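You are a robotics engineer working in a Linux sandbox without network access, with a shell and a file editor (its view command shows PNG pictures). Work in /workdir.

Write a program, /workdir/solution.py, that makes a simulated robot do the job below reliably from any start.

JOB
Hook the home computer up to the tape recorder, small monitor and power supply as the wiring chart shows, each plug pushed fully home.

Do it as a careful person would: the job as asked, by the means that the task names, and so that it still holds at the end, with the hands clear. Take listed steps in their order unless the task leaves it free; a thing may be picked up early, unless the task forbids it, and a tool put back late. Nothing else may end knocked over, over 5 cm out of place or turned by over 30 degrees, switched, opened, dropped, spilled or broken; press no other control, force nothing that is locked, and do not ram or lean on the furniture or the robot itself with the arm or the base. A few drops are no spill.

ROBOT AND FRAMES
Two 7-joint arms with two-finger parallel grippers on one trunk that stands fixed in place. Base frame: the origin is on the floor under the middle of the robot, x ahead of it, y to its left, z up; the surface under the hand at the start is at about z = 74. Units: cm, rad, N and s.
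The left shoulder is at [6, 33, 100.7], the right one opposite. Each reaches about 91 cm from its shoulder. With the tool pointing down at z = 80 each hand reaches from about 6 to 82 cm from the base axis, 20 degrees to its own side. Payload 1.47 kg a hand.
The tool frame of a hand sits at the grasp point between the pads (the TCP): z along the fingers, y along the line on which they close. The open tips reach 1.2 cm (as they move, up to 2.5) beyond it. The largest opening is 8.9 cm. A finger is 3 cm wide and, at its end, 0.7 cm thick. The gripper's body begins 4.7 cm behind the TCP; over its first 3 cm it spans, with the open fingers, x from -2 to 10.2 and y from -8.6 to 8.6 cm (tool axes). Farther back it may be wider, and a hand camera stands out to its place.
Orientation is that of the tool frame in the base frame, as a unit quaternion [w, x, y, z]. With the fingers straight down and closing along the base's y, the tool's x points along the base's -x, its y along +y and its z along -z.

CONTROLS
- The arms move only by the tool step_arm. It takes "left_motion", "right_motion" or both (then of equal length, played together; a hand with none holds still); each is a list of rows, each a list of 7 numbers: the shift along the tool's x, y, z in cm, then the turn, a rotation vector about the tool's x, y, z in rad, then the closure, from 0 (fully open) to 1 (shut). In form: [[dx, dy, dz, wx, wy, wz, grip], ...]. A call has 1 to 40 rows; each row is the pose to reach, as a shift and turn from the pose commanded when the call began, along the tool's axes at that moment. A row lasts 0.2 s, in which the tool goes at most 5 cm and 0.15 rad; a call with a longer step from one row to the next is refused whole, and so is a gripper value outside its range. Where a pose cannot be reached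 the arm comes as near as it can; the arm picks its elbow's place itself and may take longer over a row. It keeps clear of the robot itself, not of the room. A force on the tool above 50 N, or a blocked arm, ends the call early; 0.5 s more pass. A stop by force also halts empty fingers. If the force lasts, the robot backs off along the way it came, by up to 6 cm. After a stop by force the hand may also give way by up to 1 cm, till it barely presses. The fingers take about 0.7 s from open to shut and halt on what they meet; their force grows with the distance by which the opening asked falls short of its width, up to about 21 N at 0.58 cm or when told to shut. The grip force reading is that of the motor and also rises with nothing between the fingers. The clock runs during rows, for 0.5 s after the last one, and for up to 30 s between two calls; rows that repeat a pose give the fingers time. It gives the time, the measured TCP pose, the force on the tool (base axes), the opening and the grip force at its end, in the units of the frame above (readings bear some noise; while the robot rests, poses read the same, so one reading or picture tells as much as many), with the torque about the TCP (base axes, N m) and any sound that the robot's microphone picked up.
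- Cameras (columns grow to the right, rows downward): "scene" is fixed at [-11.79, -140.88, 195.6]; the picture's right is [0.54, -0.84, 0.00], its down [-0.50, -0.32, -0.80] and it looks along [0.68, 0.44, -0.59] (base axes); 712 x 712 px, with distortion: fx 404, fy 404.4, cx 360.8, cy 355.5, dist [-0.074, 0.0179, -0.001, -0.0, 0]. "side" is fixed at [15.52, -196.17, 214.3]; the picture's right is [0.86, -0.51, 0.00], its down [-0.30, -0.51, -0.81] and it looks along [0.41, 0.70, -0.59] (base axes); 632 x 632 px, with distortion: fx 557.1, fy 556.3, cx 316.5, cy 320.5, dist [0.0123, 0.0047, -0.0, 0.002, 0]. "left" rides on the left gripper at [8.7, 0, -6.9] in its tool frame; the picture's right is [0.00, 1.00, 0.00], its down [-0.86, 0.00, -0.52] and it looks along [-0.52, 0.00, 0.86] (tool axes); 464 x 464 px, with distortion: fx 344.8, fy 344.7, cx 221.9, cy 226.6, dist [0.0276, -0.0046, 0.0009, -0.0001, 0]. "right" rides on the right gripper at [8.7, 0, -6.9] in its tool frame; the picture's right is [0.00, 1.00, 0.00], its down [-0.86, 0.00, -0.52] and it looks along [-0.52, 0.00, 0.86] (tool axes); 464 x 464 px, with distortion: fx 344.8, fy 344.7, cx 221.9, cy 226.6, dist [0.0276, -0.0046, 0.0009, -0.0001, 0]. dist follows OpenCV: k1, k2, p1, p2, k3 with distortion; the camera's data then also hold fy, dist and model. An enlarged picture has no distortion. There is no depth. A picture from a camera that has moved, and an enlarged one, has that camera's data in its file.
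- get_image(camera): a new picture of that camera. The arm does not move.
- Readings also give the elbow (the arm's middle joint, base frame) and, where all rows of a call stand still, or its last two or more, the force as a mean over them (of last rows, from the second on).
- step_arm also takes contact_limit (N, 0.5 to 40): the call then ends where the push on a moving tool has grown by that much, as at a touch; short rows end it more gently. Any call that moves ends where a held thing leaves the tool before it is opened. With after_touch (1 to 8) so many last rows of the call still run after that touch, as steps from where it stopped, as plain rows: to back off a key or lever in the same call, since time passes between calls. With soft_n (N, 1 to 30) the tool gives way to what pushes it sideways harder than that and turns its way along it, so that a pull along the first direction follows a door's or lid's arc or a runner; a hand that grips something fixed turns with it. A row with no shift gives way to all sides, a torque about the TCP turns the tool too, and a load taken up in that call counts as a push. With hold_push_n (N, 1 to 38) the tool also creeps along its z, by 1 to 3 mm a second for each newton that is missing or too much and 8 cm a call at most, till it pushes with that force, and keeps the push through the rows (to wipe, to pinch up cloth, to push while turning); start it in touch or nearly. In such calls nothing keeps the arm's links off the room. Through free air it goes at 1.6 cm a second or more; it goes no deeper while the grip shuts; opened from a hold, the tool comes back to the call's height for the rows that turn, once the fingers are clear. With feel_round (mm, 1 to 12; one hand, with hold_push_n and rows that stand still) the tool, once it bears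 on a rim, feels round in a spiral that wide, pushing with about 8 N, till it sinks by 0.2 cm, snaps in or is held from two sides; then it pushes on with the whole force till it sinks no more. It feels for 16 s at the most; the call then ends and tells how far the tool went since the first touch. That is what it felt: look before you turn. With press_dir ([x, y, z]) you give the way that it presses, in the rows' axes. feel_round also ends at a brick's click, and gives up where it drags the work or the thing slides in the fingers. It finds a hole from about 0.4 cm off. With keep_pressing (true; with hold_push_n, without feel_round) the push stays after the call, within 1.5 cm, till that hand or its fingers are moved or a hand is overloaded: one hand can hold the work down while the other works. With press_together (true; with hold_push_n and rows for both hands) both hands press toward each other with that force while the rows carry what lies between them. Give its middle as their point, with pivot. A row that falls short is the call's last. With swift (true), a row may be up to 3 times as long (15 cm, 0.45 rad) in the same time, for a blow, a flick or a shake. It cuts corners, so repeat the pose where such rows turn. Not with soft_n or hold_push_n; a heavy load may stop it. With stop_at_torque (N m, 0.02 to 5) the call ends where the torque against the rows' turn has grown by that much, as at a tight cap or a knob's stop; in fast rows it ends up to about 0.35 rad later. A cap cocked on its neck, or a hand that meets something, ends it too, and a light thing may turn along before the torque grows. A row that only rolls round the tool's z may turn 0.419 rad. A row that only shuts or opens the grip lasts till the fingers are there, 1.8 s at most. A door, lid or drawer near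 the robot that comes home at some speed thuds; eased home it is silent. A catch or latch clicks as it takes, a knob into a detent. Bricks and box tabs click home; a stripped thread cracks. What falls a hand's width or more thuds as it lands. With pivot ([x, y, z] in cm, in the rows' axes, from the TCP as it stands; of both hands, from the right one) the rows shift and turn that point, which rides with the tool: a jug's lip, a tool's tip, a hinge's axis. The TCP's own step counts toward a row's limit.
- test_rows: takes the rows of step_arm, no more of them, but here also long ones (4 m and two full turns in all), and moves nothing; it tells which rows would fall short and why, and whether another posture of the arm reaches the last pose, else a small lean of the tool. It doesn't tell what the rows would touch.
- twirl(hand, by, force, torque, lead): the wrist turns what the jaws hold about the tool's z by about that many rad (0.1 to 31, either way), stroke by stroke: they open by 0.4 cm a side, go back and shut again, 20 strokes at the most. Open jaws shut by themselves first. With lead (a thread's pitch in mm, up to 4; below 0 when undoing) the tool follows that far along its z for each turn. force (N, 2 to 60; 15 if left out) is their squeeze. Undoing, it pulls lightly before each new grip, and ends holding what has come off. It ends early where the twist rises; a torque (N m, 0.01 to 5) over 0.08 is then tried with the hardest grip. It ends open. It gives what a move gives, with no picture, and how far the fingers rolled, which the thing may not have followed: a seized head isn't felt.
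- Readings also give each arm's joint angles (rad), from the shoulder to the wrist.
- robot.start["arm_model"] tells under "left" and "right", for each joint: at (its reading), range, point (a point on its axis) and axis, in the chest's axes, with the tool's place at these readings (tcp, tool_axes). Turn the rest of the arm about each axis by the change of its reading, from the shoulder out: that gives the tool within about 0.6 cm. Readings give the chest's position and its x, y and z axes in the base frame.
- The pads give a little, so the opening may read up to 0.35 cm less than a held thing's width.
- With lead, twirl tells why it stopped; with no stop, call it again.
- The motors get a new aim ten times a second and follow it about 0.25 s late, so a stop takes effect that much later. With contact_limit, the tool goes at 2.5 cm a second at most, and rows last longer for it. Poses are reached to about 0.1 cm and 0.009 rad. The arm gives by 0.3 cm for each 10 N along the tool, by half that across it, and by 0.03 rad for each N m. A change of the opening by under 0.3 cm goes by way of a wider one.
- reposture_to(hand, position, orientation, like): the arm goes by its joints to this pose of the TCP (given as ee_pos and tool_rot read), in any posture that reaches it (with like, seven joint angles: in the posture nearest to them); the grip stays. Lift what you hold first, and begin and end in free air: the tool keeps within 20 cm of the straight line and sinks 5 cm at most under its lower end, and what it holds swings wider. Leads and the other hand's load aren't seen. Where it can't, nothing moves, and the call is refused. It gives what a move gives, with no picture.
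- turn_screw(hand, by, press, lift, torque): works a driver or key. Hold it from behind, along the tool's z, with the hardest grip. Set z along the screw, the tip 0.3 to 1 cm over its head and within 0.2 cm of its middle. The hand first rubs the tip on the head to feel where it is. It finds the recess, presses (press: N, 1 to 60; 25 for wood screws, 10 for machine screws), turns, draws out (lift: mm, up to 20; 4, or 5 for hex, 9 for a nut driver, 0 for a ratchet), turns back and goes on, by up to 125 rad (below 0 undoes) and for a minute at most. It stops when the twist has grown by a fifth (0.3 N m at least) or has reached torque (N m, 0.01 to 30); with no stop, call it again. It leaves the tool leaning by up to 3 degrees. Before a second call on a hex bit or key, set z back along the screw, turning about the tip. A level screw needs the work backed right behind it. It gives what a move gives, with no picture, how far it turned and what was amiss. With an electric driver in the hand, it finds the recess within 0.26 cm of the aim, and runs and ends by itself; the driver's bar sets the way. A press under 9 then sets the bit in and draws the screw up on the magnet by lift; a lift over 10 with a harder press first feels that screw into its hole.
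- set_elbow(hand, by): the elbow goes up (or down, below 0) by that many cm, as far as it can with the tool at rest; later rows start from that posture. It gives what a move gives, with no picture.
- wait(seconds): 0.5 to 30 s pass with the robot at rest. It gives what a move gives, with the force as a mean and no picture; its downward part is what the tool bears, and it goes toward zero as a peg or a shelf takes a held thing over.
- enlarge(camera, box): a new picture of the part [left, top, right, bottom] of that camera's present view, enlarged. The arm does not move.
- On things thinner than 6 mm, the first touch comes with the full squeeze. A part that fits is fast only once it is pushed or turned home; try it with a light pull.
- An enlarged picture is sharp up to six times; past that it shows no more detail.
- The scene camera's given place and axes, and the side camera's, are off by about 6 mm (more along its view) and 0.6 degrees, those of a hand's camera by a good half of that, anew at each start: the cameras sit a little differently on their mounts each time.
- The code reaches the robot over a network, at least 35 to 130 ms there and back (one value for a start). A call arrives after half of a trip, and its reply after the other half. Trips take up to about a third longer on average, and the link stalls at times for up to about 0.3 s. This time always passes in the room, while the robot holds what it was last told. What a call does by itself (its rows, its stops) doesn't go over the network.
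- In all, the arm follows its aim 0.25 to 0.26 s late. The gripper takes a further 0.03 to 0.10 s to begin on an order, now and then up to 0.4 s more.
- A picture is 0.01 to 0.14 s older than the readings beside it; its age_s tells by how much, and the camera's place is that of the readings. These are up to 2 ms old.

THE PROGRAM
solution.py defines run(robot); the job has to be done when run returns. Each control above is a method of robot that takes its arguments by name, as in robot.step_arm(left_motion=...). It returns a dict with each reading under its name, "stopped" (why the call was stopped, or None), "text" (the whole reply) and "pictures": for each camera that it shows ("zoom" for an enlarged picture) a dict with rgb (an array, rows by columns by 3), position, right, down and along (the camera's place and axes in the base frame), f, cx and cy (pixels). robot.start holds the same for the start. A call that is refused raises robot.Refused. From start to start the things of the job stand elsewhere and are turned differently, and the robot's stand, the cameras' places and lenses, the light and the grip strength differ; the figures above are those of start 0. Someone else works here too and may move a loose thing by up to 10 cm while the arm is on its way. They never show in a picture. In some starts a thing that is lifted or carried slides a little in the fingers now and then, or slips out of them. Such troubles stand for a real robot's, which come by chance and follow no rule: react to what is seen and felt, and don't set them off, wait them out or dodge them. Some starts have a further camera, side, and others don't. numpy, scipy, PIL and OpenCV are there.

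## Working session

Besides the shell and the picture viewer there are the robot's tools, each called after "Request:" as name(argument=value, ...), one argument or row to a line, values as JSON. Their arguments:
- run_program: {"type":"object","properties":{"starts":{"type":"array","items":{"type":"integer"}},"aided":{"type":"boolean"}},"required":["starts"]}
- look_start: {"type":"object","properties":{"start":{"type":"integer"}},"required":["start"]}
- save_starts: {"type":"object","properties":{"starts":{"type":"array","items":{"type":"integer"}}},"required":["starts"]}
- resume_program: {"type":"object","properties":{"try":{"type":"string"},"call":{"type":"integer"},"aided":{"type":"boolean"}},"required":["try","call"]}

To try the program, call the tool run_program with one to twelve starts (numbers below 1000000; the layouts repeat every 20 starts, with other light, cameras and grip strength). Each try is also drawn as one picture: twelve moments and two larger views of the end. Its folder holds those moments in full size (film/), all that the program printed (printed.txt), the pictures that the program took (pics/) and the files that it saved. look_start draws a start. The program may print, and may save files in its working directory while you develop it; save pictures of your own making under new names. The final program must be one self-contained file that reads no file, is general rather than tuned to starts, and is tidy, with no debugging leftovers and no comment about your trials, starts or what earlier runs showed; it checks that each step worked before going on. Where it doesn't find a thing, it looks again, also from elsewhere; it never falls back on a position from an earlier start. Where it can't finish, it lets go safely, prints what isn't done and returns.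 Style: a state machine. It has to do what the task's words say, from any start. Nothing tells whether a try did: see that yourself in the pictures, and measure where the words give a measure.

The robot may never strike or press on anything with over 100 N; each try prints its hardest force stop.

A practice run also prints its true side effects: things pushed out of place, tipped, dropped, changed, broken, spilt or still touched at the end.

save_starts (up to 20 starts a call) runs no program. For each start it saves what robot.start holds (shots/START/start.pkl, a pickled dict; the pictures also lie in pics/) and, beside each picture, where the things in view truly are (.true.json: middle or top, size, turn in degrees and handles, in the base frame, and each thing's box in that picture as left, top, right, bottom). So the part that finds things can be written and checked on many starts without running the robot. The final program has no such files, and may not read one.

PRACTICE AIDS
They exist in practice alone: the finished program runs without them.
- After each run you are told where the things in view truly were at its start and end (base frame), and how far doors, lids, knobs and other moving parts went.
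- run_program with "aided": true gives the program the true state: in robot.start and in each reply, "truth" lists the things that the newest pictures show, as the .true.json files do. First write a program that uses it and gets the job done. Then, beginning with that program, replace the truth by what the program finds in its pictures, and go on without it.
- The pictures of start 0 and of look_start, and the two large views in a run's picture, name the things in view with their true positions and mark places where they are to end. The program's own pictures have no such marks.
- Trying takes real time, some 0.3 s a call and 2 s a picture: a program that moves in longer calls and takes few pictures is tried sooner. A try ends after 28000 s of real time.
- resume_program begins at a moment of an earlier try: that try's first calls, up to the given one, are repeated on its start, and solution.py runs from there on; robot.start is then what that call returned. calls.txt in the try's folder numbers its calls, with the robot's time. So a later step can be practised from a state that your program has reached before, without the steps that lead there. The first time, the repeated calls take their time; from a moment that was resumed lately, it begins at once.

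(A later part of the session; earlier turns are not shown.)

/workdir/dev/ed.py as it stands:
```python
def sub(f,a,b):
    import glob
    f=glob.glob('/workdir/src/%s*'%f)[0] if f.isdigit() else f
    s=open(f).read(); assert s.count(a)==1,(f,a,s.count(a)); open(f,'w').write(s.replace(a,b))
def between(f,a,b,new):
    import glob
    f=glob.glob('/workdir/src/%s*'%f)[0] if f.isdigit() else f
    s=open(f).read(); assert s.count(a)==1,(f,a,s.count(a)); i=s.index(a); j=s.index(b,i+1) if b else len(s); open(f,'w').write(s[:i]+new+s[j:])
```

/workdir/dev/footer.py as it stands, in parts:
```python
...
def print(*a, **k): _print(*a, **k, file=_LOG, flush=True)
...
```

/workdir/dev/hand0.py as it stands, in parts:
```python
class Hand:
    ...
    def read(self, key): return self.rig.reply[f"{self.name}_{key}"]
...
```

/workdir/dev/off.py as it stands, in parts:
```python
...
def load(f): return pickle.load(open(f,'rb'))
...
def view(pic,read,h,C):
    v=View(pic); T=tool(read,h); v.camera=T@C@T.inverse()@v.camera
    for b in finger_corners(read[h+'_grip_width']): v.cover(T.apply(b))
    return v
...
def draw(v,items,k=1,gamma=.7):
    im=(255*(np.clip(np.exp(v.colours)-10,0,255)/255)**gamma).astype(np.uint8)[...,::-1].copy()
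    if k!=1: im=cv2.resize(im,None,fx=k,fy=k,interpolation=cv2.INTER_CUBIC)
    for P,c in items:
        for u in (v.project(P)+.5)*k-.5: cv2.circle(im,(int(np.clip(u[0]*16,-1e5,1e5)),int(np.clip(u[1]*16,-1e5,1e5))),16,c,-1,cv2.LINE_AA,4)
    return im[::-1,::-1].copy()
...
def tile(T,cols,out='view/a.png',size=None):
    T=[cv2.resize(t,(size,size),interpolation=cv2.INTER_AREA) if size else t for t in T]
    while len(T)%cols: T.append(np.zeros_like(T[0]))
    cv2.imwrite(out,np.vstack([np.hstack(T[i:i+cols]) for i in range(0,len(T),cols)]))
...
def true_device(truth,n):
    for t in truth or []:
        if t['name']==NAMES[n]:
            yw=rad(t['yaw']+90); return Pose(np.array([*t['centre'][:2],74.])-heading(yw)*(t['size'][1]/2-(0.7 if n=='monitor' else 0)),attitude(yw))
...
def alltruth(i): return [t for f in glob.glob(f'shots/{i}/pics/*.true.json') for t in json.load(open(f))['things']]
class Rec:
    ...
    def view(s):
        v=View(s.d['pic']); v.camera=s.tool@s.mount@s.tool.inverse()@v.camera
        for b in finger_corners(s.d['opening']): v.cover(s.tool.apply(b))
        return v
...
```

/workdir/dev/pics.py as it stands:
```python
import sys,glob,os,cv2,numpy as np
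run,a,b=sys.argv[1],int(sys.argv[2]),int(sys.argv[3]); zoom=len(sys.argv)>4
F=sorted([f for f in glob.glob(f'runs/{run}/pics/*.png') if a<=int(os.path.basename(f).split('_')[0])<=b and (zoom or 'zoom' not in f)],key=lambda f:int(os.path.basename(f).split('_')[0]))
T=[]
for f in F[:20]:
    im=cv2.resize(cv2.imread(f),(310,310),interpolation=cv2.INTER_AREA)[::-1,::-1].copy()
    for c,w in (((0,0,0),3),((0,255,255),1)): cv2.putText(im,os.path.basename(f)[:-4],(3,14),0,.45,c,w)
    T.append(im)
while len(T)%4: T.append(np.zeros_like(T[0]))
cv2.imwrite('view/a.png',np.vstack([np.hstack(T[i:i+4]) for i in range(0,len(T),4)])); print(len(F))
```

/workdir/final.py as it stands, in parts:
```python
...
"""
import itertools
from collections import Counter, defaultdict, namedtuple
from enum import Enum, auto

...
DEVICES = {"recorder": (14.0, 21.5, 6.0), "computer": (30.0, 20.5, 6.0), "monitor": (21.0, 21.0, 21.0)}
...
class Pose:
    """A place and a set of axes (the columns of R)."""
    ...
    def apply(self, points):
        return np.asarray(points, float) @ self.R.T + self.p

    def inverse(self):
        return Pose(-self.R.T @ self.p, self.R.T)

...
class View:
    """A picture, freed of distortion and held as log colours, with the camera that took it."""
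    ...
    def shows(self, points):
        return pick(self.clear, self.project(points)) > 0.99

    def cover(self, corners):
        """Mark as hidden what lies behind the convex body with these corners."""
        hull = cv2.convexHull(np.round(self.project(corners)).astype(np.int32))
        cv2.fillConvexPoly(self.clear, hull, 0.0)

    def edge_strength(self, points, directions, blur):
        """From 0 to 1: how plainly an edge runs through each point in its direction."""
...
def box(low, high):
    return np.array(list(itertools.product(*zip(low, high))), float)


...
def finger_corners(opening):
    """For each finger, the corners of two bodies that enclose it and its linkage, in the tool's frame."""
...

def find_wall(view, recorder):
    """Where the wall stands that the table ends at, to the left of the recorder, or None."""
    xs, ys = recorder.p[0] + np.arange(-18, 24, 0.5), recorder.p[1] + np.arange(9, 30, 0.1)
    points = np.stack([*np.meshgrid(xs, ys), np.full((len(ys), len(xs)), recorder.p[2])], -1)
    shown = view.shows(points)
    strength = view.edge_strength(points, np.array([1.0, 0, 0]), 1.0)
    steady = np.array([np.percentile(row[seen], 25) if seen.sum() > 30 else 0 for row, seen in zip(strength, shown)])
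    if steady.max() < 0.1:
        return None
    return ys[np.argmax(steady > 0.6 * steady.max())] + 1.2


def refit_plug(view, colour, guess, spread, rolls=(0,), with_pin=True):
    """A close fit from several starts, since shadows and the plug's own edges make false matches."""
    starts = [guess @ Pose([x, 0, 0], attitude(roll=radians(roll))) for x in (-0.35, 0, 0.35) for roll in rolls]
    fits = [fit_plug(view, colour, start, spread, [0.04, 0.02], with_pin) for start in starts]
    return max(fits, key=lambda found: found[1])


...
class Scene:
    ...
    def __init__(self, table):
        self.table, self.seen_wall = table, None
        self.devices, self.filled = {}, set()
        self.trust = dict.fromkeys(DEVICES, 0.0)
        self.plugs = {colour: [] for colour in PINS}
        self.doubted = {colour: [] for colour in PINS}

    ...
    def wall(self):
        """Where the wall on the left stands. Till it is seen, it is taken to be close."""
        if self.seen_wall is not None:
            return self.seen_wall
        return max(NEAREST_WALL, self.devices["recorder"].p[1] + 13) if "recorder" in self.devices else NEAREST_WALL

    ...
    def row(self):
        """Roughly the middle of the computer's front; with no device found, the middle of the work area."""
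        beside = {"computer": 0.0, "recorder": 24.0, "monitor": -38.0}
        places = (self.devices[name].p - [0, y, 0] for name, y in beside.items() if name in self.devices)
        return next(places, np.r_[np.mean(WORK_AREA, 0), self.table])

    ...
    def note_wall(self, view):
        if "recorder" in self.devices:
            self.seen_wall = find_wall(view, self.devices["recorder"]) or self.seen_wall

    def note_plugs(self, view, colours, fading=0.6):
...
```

View /workdir/view/a.png

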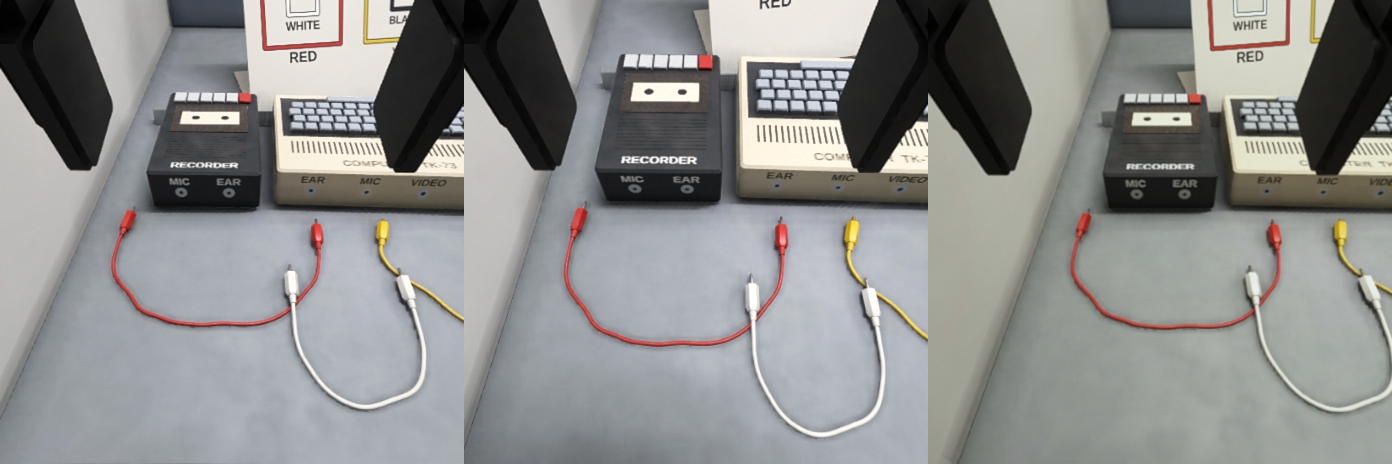

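```bash
cd /workdir; cat dev/off.py; cat src/30*; grep -n "" dev/footer.py | sed -n 50,62p | cut -c1-260
```

```text
import glob,os,pickle,json,time,sys
for f in sorted(glob.glob('/workdir/src/[0-8]*.py')): exec(open(f).read())
rad=radians
np.set_printoptions(precision=2,suppress=True,linewidth=160)
I=Pose([0,0,0],np.eye(3))
def tool(r,h):
    w,x,y,z=r[h+'_tool_rot']; return Pose(r[h+'_ee_pos'],Rotation.from_quat([x,y,z,w]).as_matrix())
def load(f): return pickle.load(open(f,'rb'))
def calib(pic,read,h):
    v=View(pic); v.camera=tool(read,h).inverse()@v.camera
    return fit([v],finger_outline,I,[.25,.25,.3,.005,.005,.005],[.2,.08,.03])[0].inverse()
def view(pic,read,h,C):
    v=View(pic); T=tool(read,h); v.camera=T@C@T.inverse()@v.camera
    for b in finger_corners(read[h+'_grip_width']): v.cover(T.apply(b))
    return v
def true_plugs(truth,col):
    return [Pose(np.array(t['centre'])+attitude(rad(t['yaw']+90),rad(t['tilt']-90))[:,0]*(3.8-t['size'][2]/2),attitude(rad(t['yaw']+90),rad(t['tilt']-90))) for t in truth if t['name']==col+' plug']
def draw(v,items,k=1,gamma=.7):
    im=(255*(np.clip(np.exp(v.colours)-10,0,255)/255)**gamma).astype(np.uint8)[...,::-1].copy()
    if k!=1: im=cv2.resize(im,None,fx=k,fy=k,interpolation=cv2.INTER_CUBIC)
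    for P,c in items:
        for u in (v.project(P)+.5)*k-.5: cv2.circle(im,(int(np.clip(u[0]*16,-1e5,1e5)),int(np.clip(u[1]*16,-1e5,1e5))),16,c,-1,cv2.LINE_AA,4)
    return im[::-1,::-1].copy()
def label(im,s):
    cv2.putText(im,s,(3,14),0,.45,(0,0,0),3); cv2.putText(im,s,(3,14),0,.45,(0,255,255),1); return im
def tile(T,cols,out='view/a.png',size=None):
    T=[cv2.resize(t,(size,size),interpolation=cv2.INTER_AREA) if size else t for t in T]
    while len(T)%cols: T.append(np.zeros_like(T[0]))
    cv2.imwrite(out,np.vstack([np.hstack(T[i:i+cols]) for i in range(0,len(T),cols)]))
NAMES={'recorder':'tape recorder','computer':'home computer','monitor':'small monitor','supply':'power supply'}
def true_device(truth,n):
    for t in truth or []:
        if t['name']==NAMES[n]:
            yw=rad(t['yaw']+90); return Pose(np.array([*t['centre'][:2],74.])-heading(yw)*(t['size'][1]/2-(0.7 if n=='monitor' else 0)),attitude(yw))
def startview(i,h):
    s=load(f'shots/{i}/start.pkl'); return view(s['pictures'][h],s,h,Pose(*load(f'shots/{i}/{h}_cal.pkl')))
def alltruth(i): return [t for f in glob.glob(f'shots/{i}/pics/*.true.json') for t in json.load(open(f))['things']]
class Rec:
    def __init__(s,f):
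        d=s.d=load(f); s.f=f; s.name=f.split('/')[-2][:3]+'/'+f[-7:-4]; s.state=d['state']; s.link=d['link'] and Link(*d['link']); s.tool=Pose(*d['tool']); s.mount=Pose(*d['mount'])
        s.truth=[t for v in d['truth'].values() for t in v]; s.zoom='dist' not in d['pic']; s.hand=d['hand']
        s.held=d['held'] and Pose(*d['held']); s.plug=d['plug'] and Pose(*d['plug'])
        s.devices={k:Pose(*v) for k,v in (d['devices'] or {}).items()}; s.filled=[Link(*l) for l in d['filled'] or []]
    def view(s):
        v=View(s.d['pic']); v.camera=s.tool@s.mount@s.tool.inverse()@v.camera
        for b in finger_corners(s.d['opening']): v.cover(s.tool.apply(b))
        return v
    def socket(s,true=False):
        D=true_device(s.truth,s.link.device) if true else s.devices.get(s.link.device)
        return D and D@Pose([0,SOCKETS[s.link.device][s.link.label],3],np.eye(3))
def recs(pat,state=None,zoom=None):
    for f in sorted(glob.glob(f'runs/{pat}/v*.pkl')):
        r=Rec(f)
        if (state is None or r.state in state.split()) and (zoom is None or r.zoom==zoom): yield r
# --------------------------------------------------------------------------- pictures

def pick(image, pixels):
    """The image's values at these (column, row) places; zero outside it."""
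    grid = pixels.reshape(-1, pixels.shape[-2], 2).astype(np.float32)
    return cv2.remap(image, grid, None, cv2.INTER_LINEAR).reshape(pixels.shape[:-1] + image.shape[2:])


class View:
    """A picture, freed of distortion and held as log colours, with the camera that took it."""

    def __init__(self, picture):
        self.camera = Pose(picture["position"], np.array([picture[k] for k in ("right", "down", "along")]).T)
        self.focal, self.centre = picture["f"], np.array([picture["cx"], picture["cy"]])
        rgb = np.asarray(picture["rgb"], np.float32)
        if "dist" in picture:
            given, ideal = (np.array([[self.focal, 0, self.centre[0]], [0, fy, self.centre[1]], [0, 0, 1]])
                            for fy in (picture.get("fy", self.focal), self.focal))
            maps = cv2.initUndistortRectifyMap(given, np.array(picture["dist"], float), None, ideal,
                                               rgb.shape[1::-1], cv2.CV_32FC1)
            rgb = cv2.remap(rgb, *maps, cv2.INTER_CUBIC, borderMode=cv2.BORDER_REPLICATE)
        self.colours = np.log(np.maximum(rgb, 0) + 10)
        self.clear = np.ones(rgb.shape[:2], np.float32)
        self._slopes = {}

    def project(self, points):
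        seen = (np.asarray(points, float) - self.camera.p) @ self.camera.R
        return self.focal * seen[..., :2] / np.maximum(seen[..., 2:], 0.1) + self.centre

    def at_height(self, pixels, z):
        """Where the rays through these pixels meet the level plane at z."""
        flat = (np.asarray(pixels, float) - self.centre) / self.focal
        rays = np.concatenate([flat, np.ones_like(flat[..., :1])], -1) @ self.camera.R.T
        return self.camera.p + rays * (z - self.camera.p[2]) / np.minimum(rays[..., 2:], -1e-3)

    def scale(self, point):
        """Pixels to the centimetre at this point."""
        return self.focal / max((point - self.camera.p) @ self.camera.R[:, 2], 1.0)

    def colour_at(self, points):
        return pick(self.colours, self.project(points))

    def shows(self, points):
        return pick(self.clear, self.project(points)) > 0.99

    def cover(self, corners):
        """Mark as hidden what lies behind the convex body with these corners."""
        hull = cv2.convexHull(np.round(self.project(corners)).astype(np.int32))
        cv2.fillConvexPoly(self.clear, hull, 0.0)

    def edge_strength(self, points, directions, blur):
        """From 0 to 1: how plainly an edge runs through each point in its direction."""
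        sigma = max(0.7, round(blur, 1))
        if sigma not in self._slopes:
            smooth = cv2.GaussianBlur(self.colours, (0, 0), sigma)
            self._slopes = dict(list(self._slopes.items())[-2:])
            self._slopes[sigma] = [cv2.Sobel(smooth, cv2.CV_32F, dx, 1 - dx) * (sigma + 0.5) / 8 for dx in (1, 0)]
        pixels = self.project(points)
        way = self.project(points + 0.01 * directions) - pixels
        way /= norm(way, axis=-1, keepdims=True) + 1e-9
        sx, sy = (pick(slope, pixels) for slope in self._slopes[sigma])
        across = norm(sx * way[..., 1:] - sy * way[..., :1], axis=-1)
        along = norm(sx * way[..., :1] + sy * way[..., 1:], axis=-1)
        strength = np.maximum(across - along, 0)
        return strength / (strength + 0.25)


def line(a, b, spacing, weight=1.0):
    """Points of an outline along a straight edge, as rows of place, direction and weight."""
    a, b = np.array(a, float), np.array(b, float)
    n = max(2, int(norm(b - a) / spacing))
    places = a + np.outer((np.arange(n) + 0.5) / n, b - a)
    return np.c_[places, np.tile((b - a) / norm(b - a), (n, 1)), np.full(n, weight)]


def arc(centre, u, v, angles, weight=1.0):
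    """Points of an outline along a circle with the radii u and v."""
    cos, sin = np.cos(angles)[:, None], np.sin(angles)[:, None]
    u, v = np.array(u, float), np.array(v, float)
    return np.c_[centre + cos * u + sin * v, (cos * v - sin * u) / norm(u), np.full(len(angles), weight)]


def box(low, high):
    return np.array(list(itertools.product(*zip(low, high))), float)


def fit(views, outline, guess, spread, blurs):
    """The pose near guess at which an outline lies best on the edges in the views, and how well.

    outline(eye) gives the edges seen from a place in the thing's own frame. spread is the leeway in
    x, y, z, yaw, pitch and roll, and blurs (cm) lead the search from coarse to fine.
    """
    spread = np.array(spread, float)
    free = np.flatnonzero(spread)
    random = np.random.default_rng(0)

    def poses(trials):
        values = np.zeros((len(trials), 6))
        values[:, free] = trials * spread[free]
        turns = Rotation.from_euler("ZYX", values[:, 3:] * [1, -1, 1]).as_matrix()
        return guess.apply(values[:, :3]), guess.R @ turns

    def match(trials, parts, blur):
        places, axes = poses(trials)
        total, weight = np.zeros(len(trials)), 1e-9
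        for view, edges in parts:
            points = places[:, None] + edges[:, :3] @ axes.transpose(0, 2, 1)
            directions = edges[:, 3:6] @ axes.transpose(0, 2, 1)
            total += view.edge_strength(points, directions, blur * view.scale(guess.p)) @ edges[:, 6]
            weight += edges[:, 6].sum()
        return total / weight

    mean, scatter, pose, parts = np.zeros(len(free)), np.eye(len(free)), guess, []
    for blur in blurs:
        parts = [(view, outline(pose.inverse().apply(view.camera.p))) for view in views]
        parts = [(view, edges[view.shows(pose.apply(edges[:, :3]))]) for view, edges in parts]
        parts = [(view, edges) for view, edges in parts if len(edges) >= 8]
        if not parts:
            return guess, 0.0
        for _ in range(2 + len(free)):
            trials = random.multivariate_normal(mean, scatter, 60 + 40 * len(free))
            merit = match(trials, parts, blur) - 0.004 * (trials ** 2).sum(1)
            best = trials[np.argsort(-merit)[:len(trials) // 8]]
            scatter = (best - mean).T @ (best - mean) / len(best) + 1e-5 * np.eye(len(free))
            mean = best.mean(0)
        scatter *= 3
        pose = Pose(*(value[0] for value in poses(mean[None])))
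    return pose, float(match(mean[None], parts, blurs[-1])[0])


50:    if g: g[name] = w
51:    else: setattr(owner, name, w)
52:def _keep(view, dt, hand, picture):
53:    j = _D['job']
54:    with open('v%03d.pkl' % _D['n'], 'wb') as f:
55:        _pk.dump(dict(pic={k: v for k, v in picture.items()}, hand=hand.name, tool=(hand.pose.p, hand.pose.R), mount=(hand.mount_error.p, hand.mount_error.R), opening=hand.opening,
56:                      truth=_D['truth'], state=_D.get('state'), link=j and j.link and tuple(j.link), call=_D['calls'],
57:                      held=j and j.held and (j.held.p, j.held.R), plug=j and j.plug and (j.plug.p, j.plug.R),
58:                      devices=j and {k: (v.p, v.R) for k, v in j.scene.devices.items()}, filled=j and [tuple(l) for l in j.scene.filled]), f)
59:    print('   v%03d' % _D['n'], end=''); _D['n'] += 1
60:_wrap(Hand, 'view', _keep)
61:_wrap(Hand, 'calibrate', lambda r, dt, h, p: print('   calib', h.name, r, h.mount_error.p))
62:_wrap(Scene, 'find_devices', lambda r, dt, s, *a: print('   devices %.1fs' % dt, '; '.join(n[:3] + ' ' + _fmt(p, _tdev(n)) + ' q%.2f' % s.trust[n] for n, p in s.devices.items())))
```

```bash
cd /workdir; export OMP_NUM_THREADS=1 OPENBLAS_NUM_THREADS=1; cat > dev/w1.py <<'E'
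exec(open('dev/off.py').read())
def prof(view,recorder):
    xs, ys = recorder.p[0] + np.arange(-18, 24, 0.5), recorder.p[1] + np.arange(9, 30, 0.1)
    points = np.stack([*np.meshgrid(xs, ys), np.full((len(ys), len(xs)), recorder.p[2])], -1)
    shown = view.shows(points)
    strength = view.edge_strength(points, np.array([1.0, 0, 0]), 1.0)
    steady = np.array([np.percentile(row[seen], 25) if seen.sum() > 30 else 0 for row, seen in zip(strength, shown)])
    return ys,steady,shown.sum(1),points
T=[]
for f in ['runs/018_start304/v000.pkl','runs/018_start304/v002.pkl','runs/011_start104/v002.pkl']:
    r=Rec(f); v=r.view(); R=true_device(r.truth,'recorder'); ys,s,n,P=prof(v,R)
    print(f,[(round(ys[i],1),round(float(s[i]),2),int(n[i])) for i in range(1,len(ys)-1) if s[i]>0.04 and s[i]>=max(s[max(0,i-5):i+6])])
    T.append(draw(v,[(P[np.argmin(abs(ys-y))],c) for y,c in ((43.7,(0,0,255)),(49.3,(0,255,0)))]))
tile(T,3)
E
python3 dev/w1.py; grep -h "^   wall" runs/01[1-6]*/log.txt | awk '{printf "%d\n",$2}' | sort -n | uniq -c
```

```text
runs/018_start304/v000.pkl [(np.float64(43.8), 0.16, 84), (np.float64(49.5), 0.19, 45), (np.float64(50.1), 0.19, 45), (np.float64(51.0), 0.18, 45)]
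runs/018_start304/v002.pkl [(np.float64(43.9), 0.08, 78), (np.float64(49.4), 0.37, 75), (np.float64(50.5), 0.08, 63)]
     44 0
     19 49
    190 50
      2 51
      4 52
      7 54
      8 55
      3 59
      7 60
      2 61Traceback (most recent call last):
  File "/workdir/dev/w1.py", line 11, in <module>
    r=Rec(f); v=r.view(); R=true_device(r.truth,'recorder'); ys,s,n,P=prof(v,R)
  File "<string>", line 40, in __init__
  File "<string>", line 8, in load
FileNotFoundError: [Errno 2] No such file or directory: 'runs/011_start104/v002.pkl'
```

View /workdir/view/a.png

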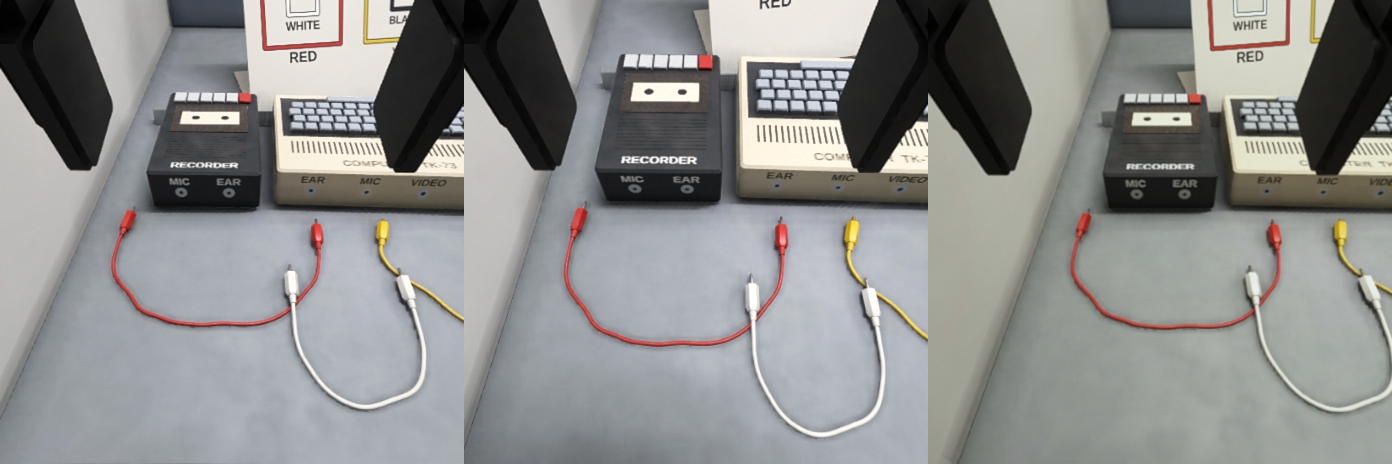

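```bash
cd /workdir; export OMP_NUM_THREADS=1 OPENBLAS_NUM_THREADS=1; sed -i "s#,'runs/011_start104/v002.pkl'##; s#tile(T,3)#tile(T,2)#" dev/w1.py; sed -i 's#    T.append(draw(v,\[\(.*\)\]))#    print(find_wall(v,R)); T.append(draw(v,[(P[np.argmin(abs(ys-y))][::6],c) for y,c in ((43.8,(0,0,255)),(49.3,(0,255,0)))],k=1.5,gamma=1))#' dev/w1.py; python3 dev/w1.py; grep -n "wall" runs/018_start304/log.txt | head -30; grep -n "note_wall\|find_wall" dev/footer.py | cut -c1-250
```

```text
runs/018_start304/v000.pkl [(np.float64(43.8), 0.16, 84), (np.float64(49.5), 0.19, 45), (np.float64(50.1), 0.19, 45), (np.float64(51.0), 0.18, 45)]
44.900000000000006
runs/018_start304/v002.pkl [(np.float64(43.9), 0.08, 78), (np.float64(49.4), 0.37, 75), (np.float64(50.5), 0.08, 63)]
50.59999999999998
4:   wall 44.884787518701714
7:   wall 44.884787518701714
12:   wall 44.966512127321266
19:   wall 44.966512127321266
27:   wall 44.966512127321266
102:   wall 44.890079422165726
111:   wall 44.890079422165726
119:   wall 44.890079422165726
127:   wall 44.72852707907271
135:   wall 44.72852707907271
143:   wall 44.72852707907271
151:   wall 52.064416992653534
64:_wrap(Scene, 'note_wall', lambda r, dt, s, *a: print('   wall', s.seen_wall))
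```

View /workdir/view/a.png

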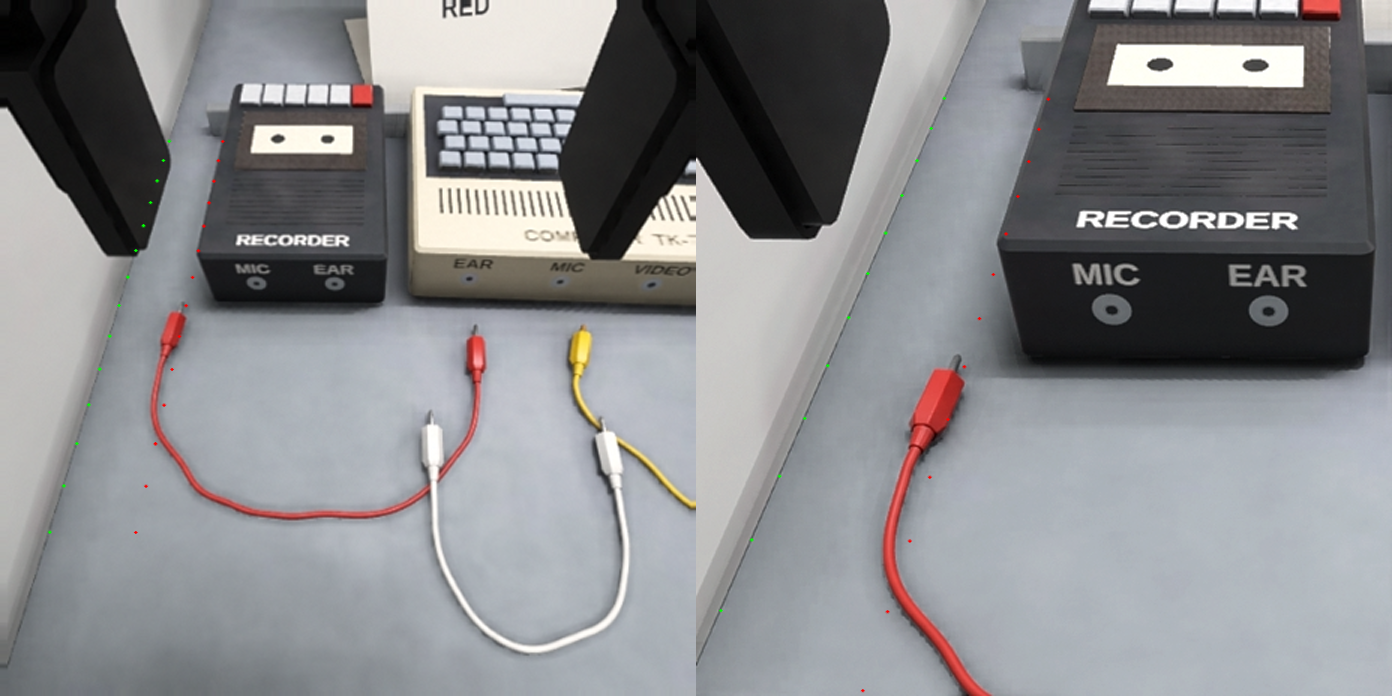

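```bash
cd /workdir; export OMP_NUM_THREADS=1 OPENBLAS_NUM_THREADS=1; cat runs/018_start304/pics/003_left.json | head -c 900; echo; ls runs | wc -l; cat > dev/w2.py <<'E'
exec(open('dev/off.py').read())
import re,collections
def pic(f):
    d=json.load(open(f[:-4]+'.json')); d['rgb']=cv2.imread(f)[...,::-1]; return d
def fw(view, recorder, mask, pct):
    xs, ys = recorder.p[0] + np.arange(-18, 24, 0.5), recorder.p[1] + np.arange(9, 30, 0.1)
    points = np.stack([*np.meshgrid(xs, ys), np.full((len(ys), len(xs)), recorder.p[2])], -1)
    shown = view.shows(points)
    strength = view.edge_strength(points, np.array([1.0, 0, 0]), 1.0)
    steady = np.array([np.percentile(row[seen], pct) if seen.sum() > 30 else 0 for row, seen in zip(strength, shown)])
    return (None if steady.max() < 0.1 else round(ys[np.argmax(steady > 0.6 * steady.max())] + 1.2,1)), steady.max()
res=collections.defaultdict(list)
for d in sorted(glob.glob('runs/0[01]*_start*')):
    n=int(d.split('start')[1]); L=n%20; R=true_device(alltruth(L),'recorder')
    for f in sorted(glob.glob(d+'/pics/*_left.png')):
        p=pic(f)
        if p['position'][2]<100 or 'dist' not in p: continue
        v=View(p); T=v.camera@Pose([8.7,0,-6.9],np.array([[0,1,0],[-.857,0,-.515],[-.515,0,.857]]).T).inverse()
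        for b in finger_corners(8.87): v.cover(T.apply(b))
        a=fw(v,R,0,25)
        w,dp,h=DEVICES['recorder']; v.cover(R.apply(box([-.5,-w/2-.5,0],[dp+.5,w/2+.5,h+1])))
        res[L].append((f,a,fw(v,R,1,25),fw(v,R,1,15),fw(v,R,1,10)))
pickle.dump(dict(res),open('view/wall.pkl','wb'))
for L in sorted(res):
    R=true_device(alltruth(L),'recorder'); print(L,'rec %.1f'%R.p[1],len(res[L]))
    for k in (1,2,3,4):
        c=collections.Counter(None if r[k][0] is None else int(round(r[k][0])) for r in res[L]); print('     ',k,dict(c),end='')
    print()
E
time python3 dev/w2.py
```

```text
{"position": [24.59, 29.96, 105.04], "right": [0.0007, 1.0, -0.0023], "down": [0.7286, 0.0012, 0.6849], "along": [0.6849, -0.0022, -0.7286], "f": 344.8, "cx": 221.9, "cy": 226.6, "fy": 344.7, "dist": [0.0276, -0.0046, 0.0009, -0.0001, 0], "model": "radial", "age_s": 0.023}
77Traceback (most recent call last):
  File "/workdir/dev/w2.py", line 20, in <module>
    a=fw(v,R,0,25)
  File "/workdir/dev/w2.py", line 6, in fw
    xs, ys = recorder.p[0] + np.arange(-18, 24, 0.5), recorder.p[1] + np.arange(9, 30, 0.1)
             ^^^^^^^^^^
AttributeError: 'NoneType' object has no attribute 'p'

real	0m1.086s
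user	0m0.798s
sys	0m0.106s
```

```bash
cd /workdir; export OMP_NUM_THREADS=1 OPENBLAS_NUM_THREADS=1; python3 - <<'E'
s=open('dev/w2.py').read()
s=s.replace("R=true_device(alltruth(L),'recorder')\n    for f","R=true_device(alltruth(L),'recorder')\n    if R is None: print('no rec',d); continue\n    for f")
open('dev/w2.py','w').write(s)
E
ls shots | tr '\n' ' '; ls shots/4/pics; time python3 dev/w2.py
```

```text
0 1 10 11 12 13 14 15 16 17 18 19 2 3 4 5 6 7 8 9 000_left.json
000_left.png
000_left.true.json
000_right.json
000_right.png
000_right.true.json
000_scene.json
000_scene.png
000_scene.true.json
000_side.json
000_side.png
000_side.true.json
no rec runs/008_start0
no rec runs/010_start100
no rec runs/011_start109
no rec runs/011_start110
no rec runs/011_start111
no rec runs/012_start120
no rec runs/012_start130
no rec runs/013_start150
no rec runs/014_start169
no rec runs/015_start180
no rec runs/016_start200
no rec runs/016_start209
no rec runs/016_start210
no rec runs/016_start211
no rec runs/017_start300
1 rec 35.4 13
      1 {50: 8, 51: 4, 49: 1}      2 {50: 8, 51: 4, 49: 1}      3 {50: 9, 51: 4}      4 {50: 9, 51: 4}
2 rec 34.5 20
      1 {50: 15, 51: 4, 49: 1}      2 {50: 15, 51: 4, 49: 1}      3 {50: 15, 51: 4, 49: 1}      4 {50: 13, 51: 6, 49: 1}
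3 rec 34.4 20
      1 {50: 14, 51: 6}      2 {50: 14, 51: 6}      3 {50: 13, 51: 7}      4 {50: 14, 51: 6}
4 rec 34.5 95
      1 {50: 5, 51: 9, 45: 7, 52: 2, None: 64, 54: 8}      2 {50: 8, 51: 13, 52: 2, None: 64, 54: 8}      3 {50: 7, 51: 14, 52: 2, None: 72}      4 {50: 7, 51: 14, 52: 2, None: 72}
5 rec 33.8 14
      1 {51: 12, 50: 2}      2 {51: 12, 50: 2}      3 {51: 12, 52: 2}      4 {51: 11, 52: 2, 50: 1}
6 rec 34.5 10
      1 {51: 5, 50: 5}      2 {51: 5, 50: 5}      3 {51: 6, 50: 4}      4 {51: 9, 50: 1}
7 rec 34.5 19
      1 {50: 6, 49: 4, 51: 9}      2 {50: 6, 49: 4, 51: 9}      3 {50: 8, 49: 2, 51: 9}      4 {50: 9, 51: 10}
8 rec 34.5 22
      1 {50: 6, 51: 15, 52: 1}      2 {50: 6, 51: 15, 52: 1}      3 {50: 5, 51: 17}      4 {50: 5, 51: 16, 52: 1}
12 rec 33.6 18
      1 {50: 16, 51: 2}      2 {50: 16, 51: 2}      3 {50: 14, 51: 4}      4 {50: 12, 51: 6}
13 rec 39.5 3
      1 {54: 1, 55: 2}      2 {54: 1, 55: 2}      3 {54: 1, 55: 2}      4 {54: 1, 55: 2}
14 rec 33.6 3
      1 {51: 2, 50: 1}      2 {51: 2, 50: 1}      3 {51: 3}      4 {51: 3}
15 rec 44.5 12
      1 {60: 11, 59: 1}      2 {60: 11, 59: 1}      3 {60: 12}      4 {60: 12}
16 rec 39.5 4
      1 {55: 1, 56: 3}      2 {55: 1, 56: 3}      3 {55: 1, 57: 1, 56: 2}      4 {55: 1, 57: 1, 56: 2}
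17 rec 40.0 5
      1 {55: 2, 56: 3}      2 {55: 2, 56: 3}      3 {55: 3, 56: 2}      4 {55: 2, 56: 3}
18 rec 34.5 5
      1 {51: 2, 50: 3}      2 {51: 2, 50: 3}      3 {51: 2, 50: 3}      4 {51: 2, 50: 3}
19 rec 34.5 5
      1 {50: 2, 51: 3}      2 {50: 2, 51: 3}      3 {50: 2, 51: 3}      4 {50: 3, 51: 2}
real	0m57.731s
user	0m48.107s
sys	0m2.194s
```

```bash
cd /workdir; export OMP_NUM_THREADS=1 OPENBLAS_NUM_THREADS=1; python3 - <<'E'
exec(open('dev/ed.py').read())
between('50','def find_wall','def refit_plug','''def find_wall(view, recorder):
    """Where the wall stands that the table ends at, to the left of the recorder, or None."""
    width, depth, height = DEVICES["recorder"]
    view = view.without(recorder.apply(box([-0.5, -width / 2 - 0.5, 0], [depth + 0.5, width / 2 + 0.5, height + 1])))
    xs, ys = recorder.p[0] + np.arange(-18, 24, 0.5), recorder.p[1] + np.arange(11, 30, 0.1)
    points = np.stack([*np.meshgrid(xs, ys), np.full((len(ys), len(xs)), recorder.p[2])], -1)
    shown = view.shows(points)
    strength = view.edge_strength(points, np.array([1.0, 0, 0]), 1.0)
    steady = np.array([np.percentile(row[seen], 15) if seen.sum() > 30 else 0 for row, seen in zip(strength, shown)])
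    if steady.max() < 0.1:
        return None
    return ys[np.argmax(steady > 0.6 * steady.max())] + 1.2


''')
sub('30','''    def edge_strength(''','''    def without(self, corners):
        """A copy of the view in which the convex body with these corners is covered."""
        view = copy.copy(self)
        view.clear = self.clear.copy()
        view.cover(corners)
        return view

    def edge_strength(''')
sub('00','import itertools','import copy\nimport itertools')
sub('70','self.table, self.seen_wall = table, None','self.table, self.walls_seen = table, []')
sub('70','''        if self.seen_wall is not None:
            return self.seen_wall
''','''        if self.walls_seen:
            return statistics.median(self.walls_seen)
''')
sub('70','''        if "recorder" in self.devices:
            self.seen_wall = find_wall(view, self.devices["recorder"]) or self.seen_wall
''','''        wall = find_wall(view, self.devices["recorder"]) if "recorder" in self.devices else None
        if wall is not None:
            self.walls_seen.append(wall)
''')
sub('00','import itertools\n','import itertools\nimport statistics\n')
E
sed -i 's/s.seen_wall/np.round(s.walls_seen,1)/' dev/footer.py; grep -n seen_wall -r dev src | cut -c1-160; sed -n 1,14p src/50*; sed -n 160,177p src/50*; cat dev/t12.py
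```

```text
dev/a6.py:13:        print(i,show(sc,alltruth(i)),'wall %.1f'%sc.wall,sc.seen_wall is not None)
dev/pl.py:18:    sc.seen_wall=50.3+5*round((sc.devices['computer'].p[1]-10)/5)
# --------------------------------------------------------------------------- finding things in pictures

Sighting = namedtuple("Sighting", "pose quality")
GRIP_MIDDLE = -1.5
GRIP_LEEWAY = [0.12, 0.12, 0, 0.05, 0.03, 0.1]


def same_plug(one, other):
    return norm(one.apply(PLUG_MIDDLE) - other.apply(PLUG_MIDDLE)) < 1.3


def distinct_plugs(sightings):
    """The sightings with the plainest first, and only one for each place."""
    ranked = sorted(sightings, key=lambda seen: -seen.quality)
            blobs[norm(self.points - self.points[peak], axis=-1) < 1.5] = 0
            k = np.argmax(likeness)
            guess = Pose(middles[k] + 1.3 * heading(trials[k, 3]), attitude(trials[k, 3]))
            if likeness[k] > 0.2 and self.shows_plug(guess):
                pose, match = fit_plug(self.view, colour, guess, [0.25, 0.12, 0, 0.1, 0, 0], [0.12, 0.05])
                if match > 0.2:
                    found.append(Sighting(pose, likeness[k] + 2 * match))
        return distinct_plugs(found)

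    def shows_plug(self, pose):
        return self.view.shows(pose.apply([[x, 0, 0] for x in (2, 0, -2.8, -5)])).all()


def fit_plug(view, colour, guess, spread, blurs, with_pin=True):
    return fit([view], lambda eye: plug_outline(colour, eye, with_pin), guess, spread, blurs)


def find_wall(view, recorder):
exec(open('dev/pl.py').read())
nm=lambda l:l.colour[0]+l.device[0]
for i in range(20):
    sc,hands,pl=layout(i); row=[]; sc.trust=dict.fromkeys(DEVICES,1)
    while len(sc.filled)<7:
        link=min([l for l in CHART if l not in sc.filled],key=lambda l:(l.label=='POWER',sc.empty_links(l.colour).index(l),int(10*sc.overhang(l))))
        plug=sc.plug_for(link); oh=int(10*sc.overhang(link)); p=plug and pl.plan(link,plug,set(),1)
        if plug: sc.forget_plug(link.colour,plug)
        if p is None: row.append(nm(link)+' NONE'); sc.filled.add(link); continue
        g=p.grip; h=p.hand; S=sc.socket(link); start=plug@g.tool(); end=S@g.held().inverse()
        Q=h.arm.follow(h.arm.solve(start.shifted(HIGH*UP),p.lean,h.joints),[start,start.shifted(4*UP),end.shifted(-5*S.R[:,0]+2*UP),end.shifted(S.R[:,0]),end.shifted([-4,0,9])] if p.direct else [start])
        row.append(nm(link)+('!%d'%oh if oh else '')+' %s%s t%d y%d r%d %.1f'%('' if p.direct else '*',h.name[0],*np.degrees(g[:3]).round(),pl.room(h,Q))); h.joints=Q[-1]; sc.filled.add(link)
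    print('%2d'%i,'|'.join('%-17s'%r.replace(' y0','').replace(' r0','') for r in row))
```

```bash
cd /workdir; export OMP_NUM_THREADS=1 OPENBLAS_NUM_THREADS=1; sed -i 's/sc.seen_wall=\(.*\)$/sc.walls_seen=[\1]/' dev/pl.py; cat dev/pl.py; time python3 dev/t12.py
```

```text
exec(open('dev/off.py').read())
class H:
    def __init__(s,name,st):
        s.name=name; s.side=1 if name=='left' else -1
        s.arm=ArmModel(st['arm_model'][name],Pose(st['chest position'],np.array(st['chest axes']).T),s.side); s.joints=np.array(st[name+'_joint angles']); s.opening=2.5
def layout(i):
    st=load(f'shots/{i}/start.pkl'); tr=list({(t['name'],tuple(t['centre'])):t for t in alltruth(i)}.values())
    sc=Scene(74.); sup=true_device(tr,'supply')
    if sup is None and true_device(tr,'recorder'): sup=true_device(tr,'recorder').shifted([2,-46,0])
    for n,dy in (('computer',21.5),('recorder',46),('monitor',-17)):
        d=true_device(tr,n)
        if d is None and sup is not None: d=Pose(sup.p+[-1,dy,0],np.eye(3))
        if d is not None: sc.devices[n]=d
    c=sc.row()
    if not sc.devices: c=np.array([69.,10,74])
    for n,dy in (('computer',0),('recorder',24.5),('monitor',-38)):
        if n not in sc.devices: sc.devices[n]=Pose(c+[0,dy,0],np.eye(3))
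    sc.walls_seen=[50.3+5*round((sc.devices['computer'].p[1]-10)/5)]
    for c in PINS: sc.plugs[c]=[Sighting(p,1) for p in true_plugs(tr,c)]
    hands=[H(n,st) for n in ('left','right')]
    return sc,hands,Planner(sc,hands)
 0 wr l t3 0.5      |wc l t3 y-12 0.5 |rr l t3 1.0      |rc l t18 0.4     |yc r t18 0.7     |ym r t21 1.0     |bc r t3 0.5      
 1 wr l t3 0.5      |wc l t3 0.8      |rr l t3 1.0      |rc r t3 0.5      |yc r t3 0.7      |ym r t21 1.0     |bc r t3 0.6      
 2 wr l t3 1.0      |rr l t3 1.0      |rc l t3 0.7      |wc l t3 0.9      |yc r t3 0.6      |ym r t21 y-12 0.5|bc r t3 0.4      
 3 wr l t3 0.5      |wc l t3 y-12 0.5 |rr l t3 0.9      |rc l t3 y-24 0.3 |yc r t18 0.7     |ym r t21 1.0     |bc r t3 0.5      
 4 wr l t3 0.9      |rr *l t0 r8 0.5  |yc r t3 0.6      |ym r t21 0.7     |rc!2 l t3 0.5    |wc l t3 0.5      |bc r t3 0.8      
 5 wr l t3 0.6      |wc l t3 0.5      |rr l t3 1.0      |rc l t18 0.4     |yc r t18 0.8     |ym r t21 1.0     |bc r t3 0.5      
 6 wr l t3 0.6      |wc l t3 0.6      |rr l t3 0.7      |rc l t18 y-12 0.4|yc l t3 y12 0.5  |ym r t21 1.0     |bc r t3 0.5      
 7 wr l t3 0.9      |rr l t3 1.0      |yc r t3 0.5      |ym r t21 0.6     |wc!1 l t3 y-12 0.6|rc l t3 0.5      |bc r t3 0.4      
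 8 wr l t3 0.7      |wc l t3 y-12 0.5 |rr l t3 0.6      |yc r t3 0.7      |rc l t3 0.5      |ym r t21 0.6     |bc r t3 0.4      
 9 wr l t3 0.8      |wc l t3 0.7      |rr l t3 0.7      |rc l t3 y-24 0.4 |yc r t18 0.7     |ym r t21 0.7     |bc r t3 0.5      
10 wr l t3 0.5      |rr l t3 0.7      |rc l t18 y-12 0.5|wc l t3 0.6      |yc r t18 0.6     |ym r t21 1.0     |bc r t3 0.5      
11 wr l t3 0.7      |rr l t3 0.8      |yc r t18 0.8     |rc l t3 y-24 0.3 |wc l t3 y-12 0.5 |ym r t21 0.4     |bc r t3 0.5      
12 wr l t3 0.7      |rr l t3 1.0      |rc l t3 0.5      |wc l t3 0.7      |yc r t3 0.7      |ym r t21 0.5     |bc r t3 0.4      
13 wr l t3 1.0      |rr l t3 1.0      |yc l t3 0.5      |rc l t3 0.4      |wc l t3 1.0      |ym r t21 1.0     |bc r t3 0.5      
14 wr l t3 0.8      |rr l t3 1.0      |rc l t3 0.6      |wc l t3 y-12 0.5 |yc l t3 0.6      |ym r t21 1.0     |bc r t3 0.7      
15 wr l t3 0.8      |wc l t3 y-12 0.6 |rr l t3 1.0      |rc l t3 0.9      |yc l t3 0.6      |ym r t21 1.0     |bc *r t14 r8 1.0 
16 wr l t3 0.9      |wc l t3 0.9      |rr l t3 0.8      |rc l t3 0.5      |yc l t3 0.8      |ym r t21 1.0     |bc l t3 1.0      
17 wr l t3 1.0      |wc l t3 1.0      |rr l t3 1.0      |rc l t3 0.7      |yc l t3 0.6      |ym r t21 1.0     |bc r t3 0.5      
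18 wr l t3 1.0      |rr l t3 1.0      |rc l t3 0.4      |wc l t3 0.7      |yc l t3 0.8      |ym r t21 1.0     |bc r t3 0.6      
19 wr l t3 1.0      |wc l t3 0.5      |rr l t3 1.0      |yc r t3 0.8      |rc l t3 0.5      |ym r t21 0.6     |bc r t3 0.5      
real	4m0.425s
user	3m49.602s
sys	0m0.782s
```

```bash
cd /workdir; ls runs/017_start304/pics | grep png | awk -F_ '$1>=180' | tr '\n' ' ' | cut -c1-900; echo; awk 'NR>=195 && NR<=260' runs/017_start304/calls.txt | cut -c1-150 | head -5; grep -n "force" runs/017_start304/calls.txt | head -20 | cut -c1-200
```

```text
1001_right.png 1002_zoom.png 1003_zoom.png 1005_right.png 1006_zoom.png 1007_zoom.png 1009_left.png 1010_zoom.png 1011_zoom.png 1013_right.png 1014_zoom.png 1015_zoom.png 1017_right.png 1018_zoom.png 1019_zoom.png 1021_left.png 1022_zoom.png 1023_zoom.png 1026_right.png 1027_zoom.png 1028_zoom.png 1030_right.png 1031_zoom.png 1032_zoom.png 1034_left.png 1035_zoom.png 1036_zoom.png 1038_right.png 1039_zoom.png 1040_zoom.png 1042_right.png 1043_zoom.png 1044_zoom.png 1046_left.png 1047_zoom.png 1048_zoom.png 1050_right.png 1051_zoom.png 1052_zoom.png 1054_right.png 1055_zoom.png 1056_zoom.png 1058_left.png 1059_zoom.png 1060_zoom.png 1062_right.png 1063_zoom.png 1064_zoom.png 1066_right.png 1067_zoom.png 1068_zoom.png 1070_left.png 1071_zoom.png 1072_zoom.png 1074_right.png 1075_zoom.png 1076_zoom.png 1078_right.png 1079_zoom.png 1080_zoom.png 1083_left.png 1084_zoom.png 1085_zoom.png 1087

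195 332.6 s reposture_to
196 334.4 s reposture_to
197 337.0 s reposture_to
198 339.7 s step_arm
199 339.8 s get_image
```

```bash
cd /workdir; python3 dev/pics.py 017_start304 195 330; awk 'NR>=195 && NR<=330 && $4!="step_arm"{printf "%s:%s ",$1,substr($4,1,4)}' runs/017_start304/calls.txt
```

```text
26
195:repo 196:repo 197:repo 199:get_ 200:enla 201:enla 202:repo 203:get_ 204:enla 205:enla 206:repo 207:repo 208:get_ 209:enla 210:enla 211:repo 212:get_ 213:enla 214:enla 215:repo 217:get_ 218:enla 219:enla 220:repo 221:get_ 222:enla 223:enla 224:repo 225:get_ 226:enla 227:enla 228:repo 229:get_ 230:enla 231:enla 232:repo 233:get_ 234:enla 235:enla 236:repo 237:get_ 238:enla 239:enla 240:repo 241:get_ 242:enla 243:enla 244:repo 245:get_ 246:enla 247:enla 248:repo 249:get_ 250:enla 251:enla 252:repo 253:get_ 254:enla 255:enla 256:repo 257:get_ 258:enla 259:enla 260:repo 261:get_ 262:enla 263:enla 264:repo 265:get_ 266:enla 267:enla 268:repo 269:get_ 270:enla 271:enla 272:repo 273:get_ 274:enla 275:enla 276:repo 277:get_ 278:enla 279:enla 280:repo 281:get_ 282:enla 283:enla 284:repo 285:get_ 286:enla 287:enla 288:repo 289:get_ 290:enla 291:enla 292:repo 293:get_ 294:enla 295:enla 296:repo 297:get_ 298:enla 299:enla 300:repo 301:get_ 302:enla 303:enla 304:repo 305:get_ 306:enla 307:enla 308:repo 309:get_ 310:enla 311:enla 312:repo 313:get_ 314:enla 315:enla 316:repo 317:get_ 318:enla 319:enla 320:repo 321:get_ 322:enla 323:enla 324:repo 325:get_ 326:enla 327:enla 328:repo 329:get_ 330:enla 
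```

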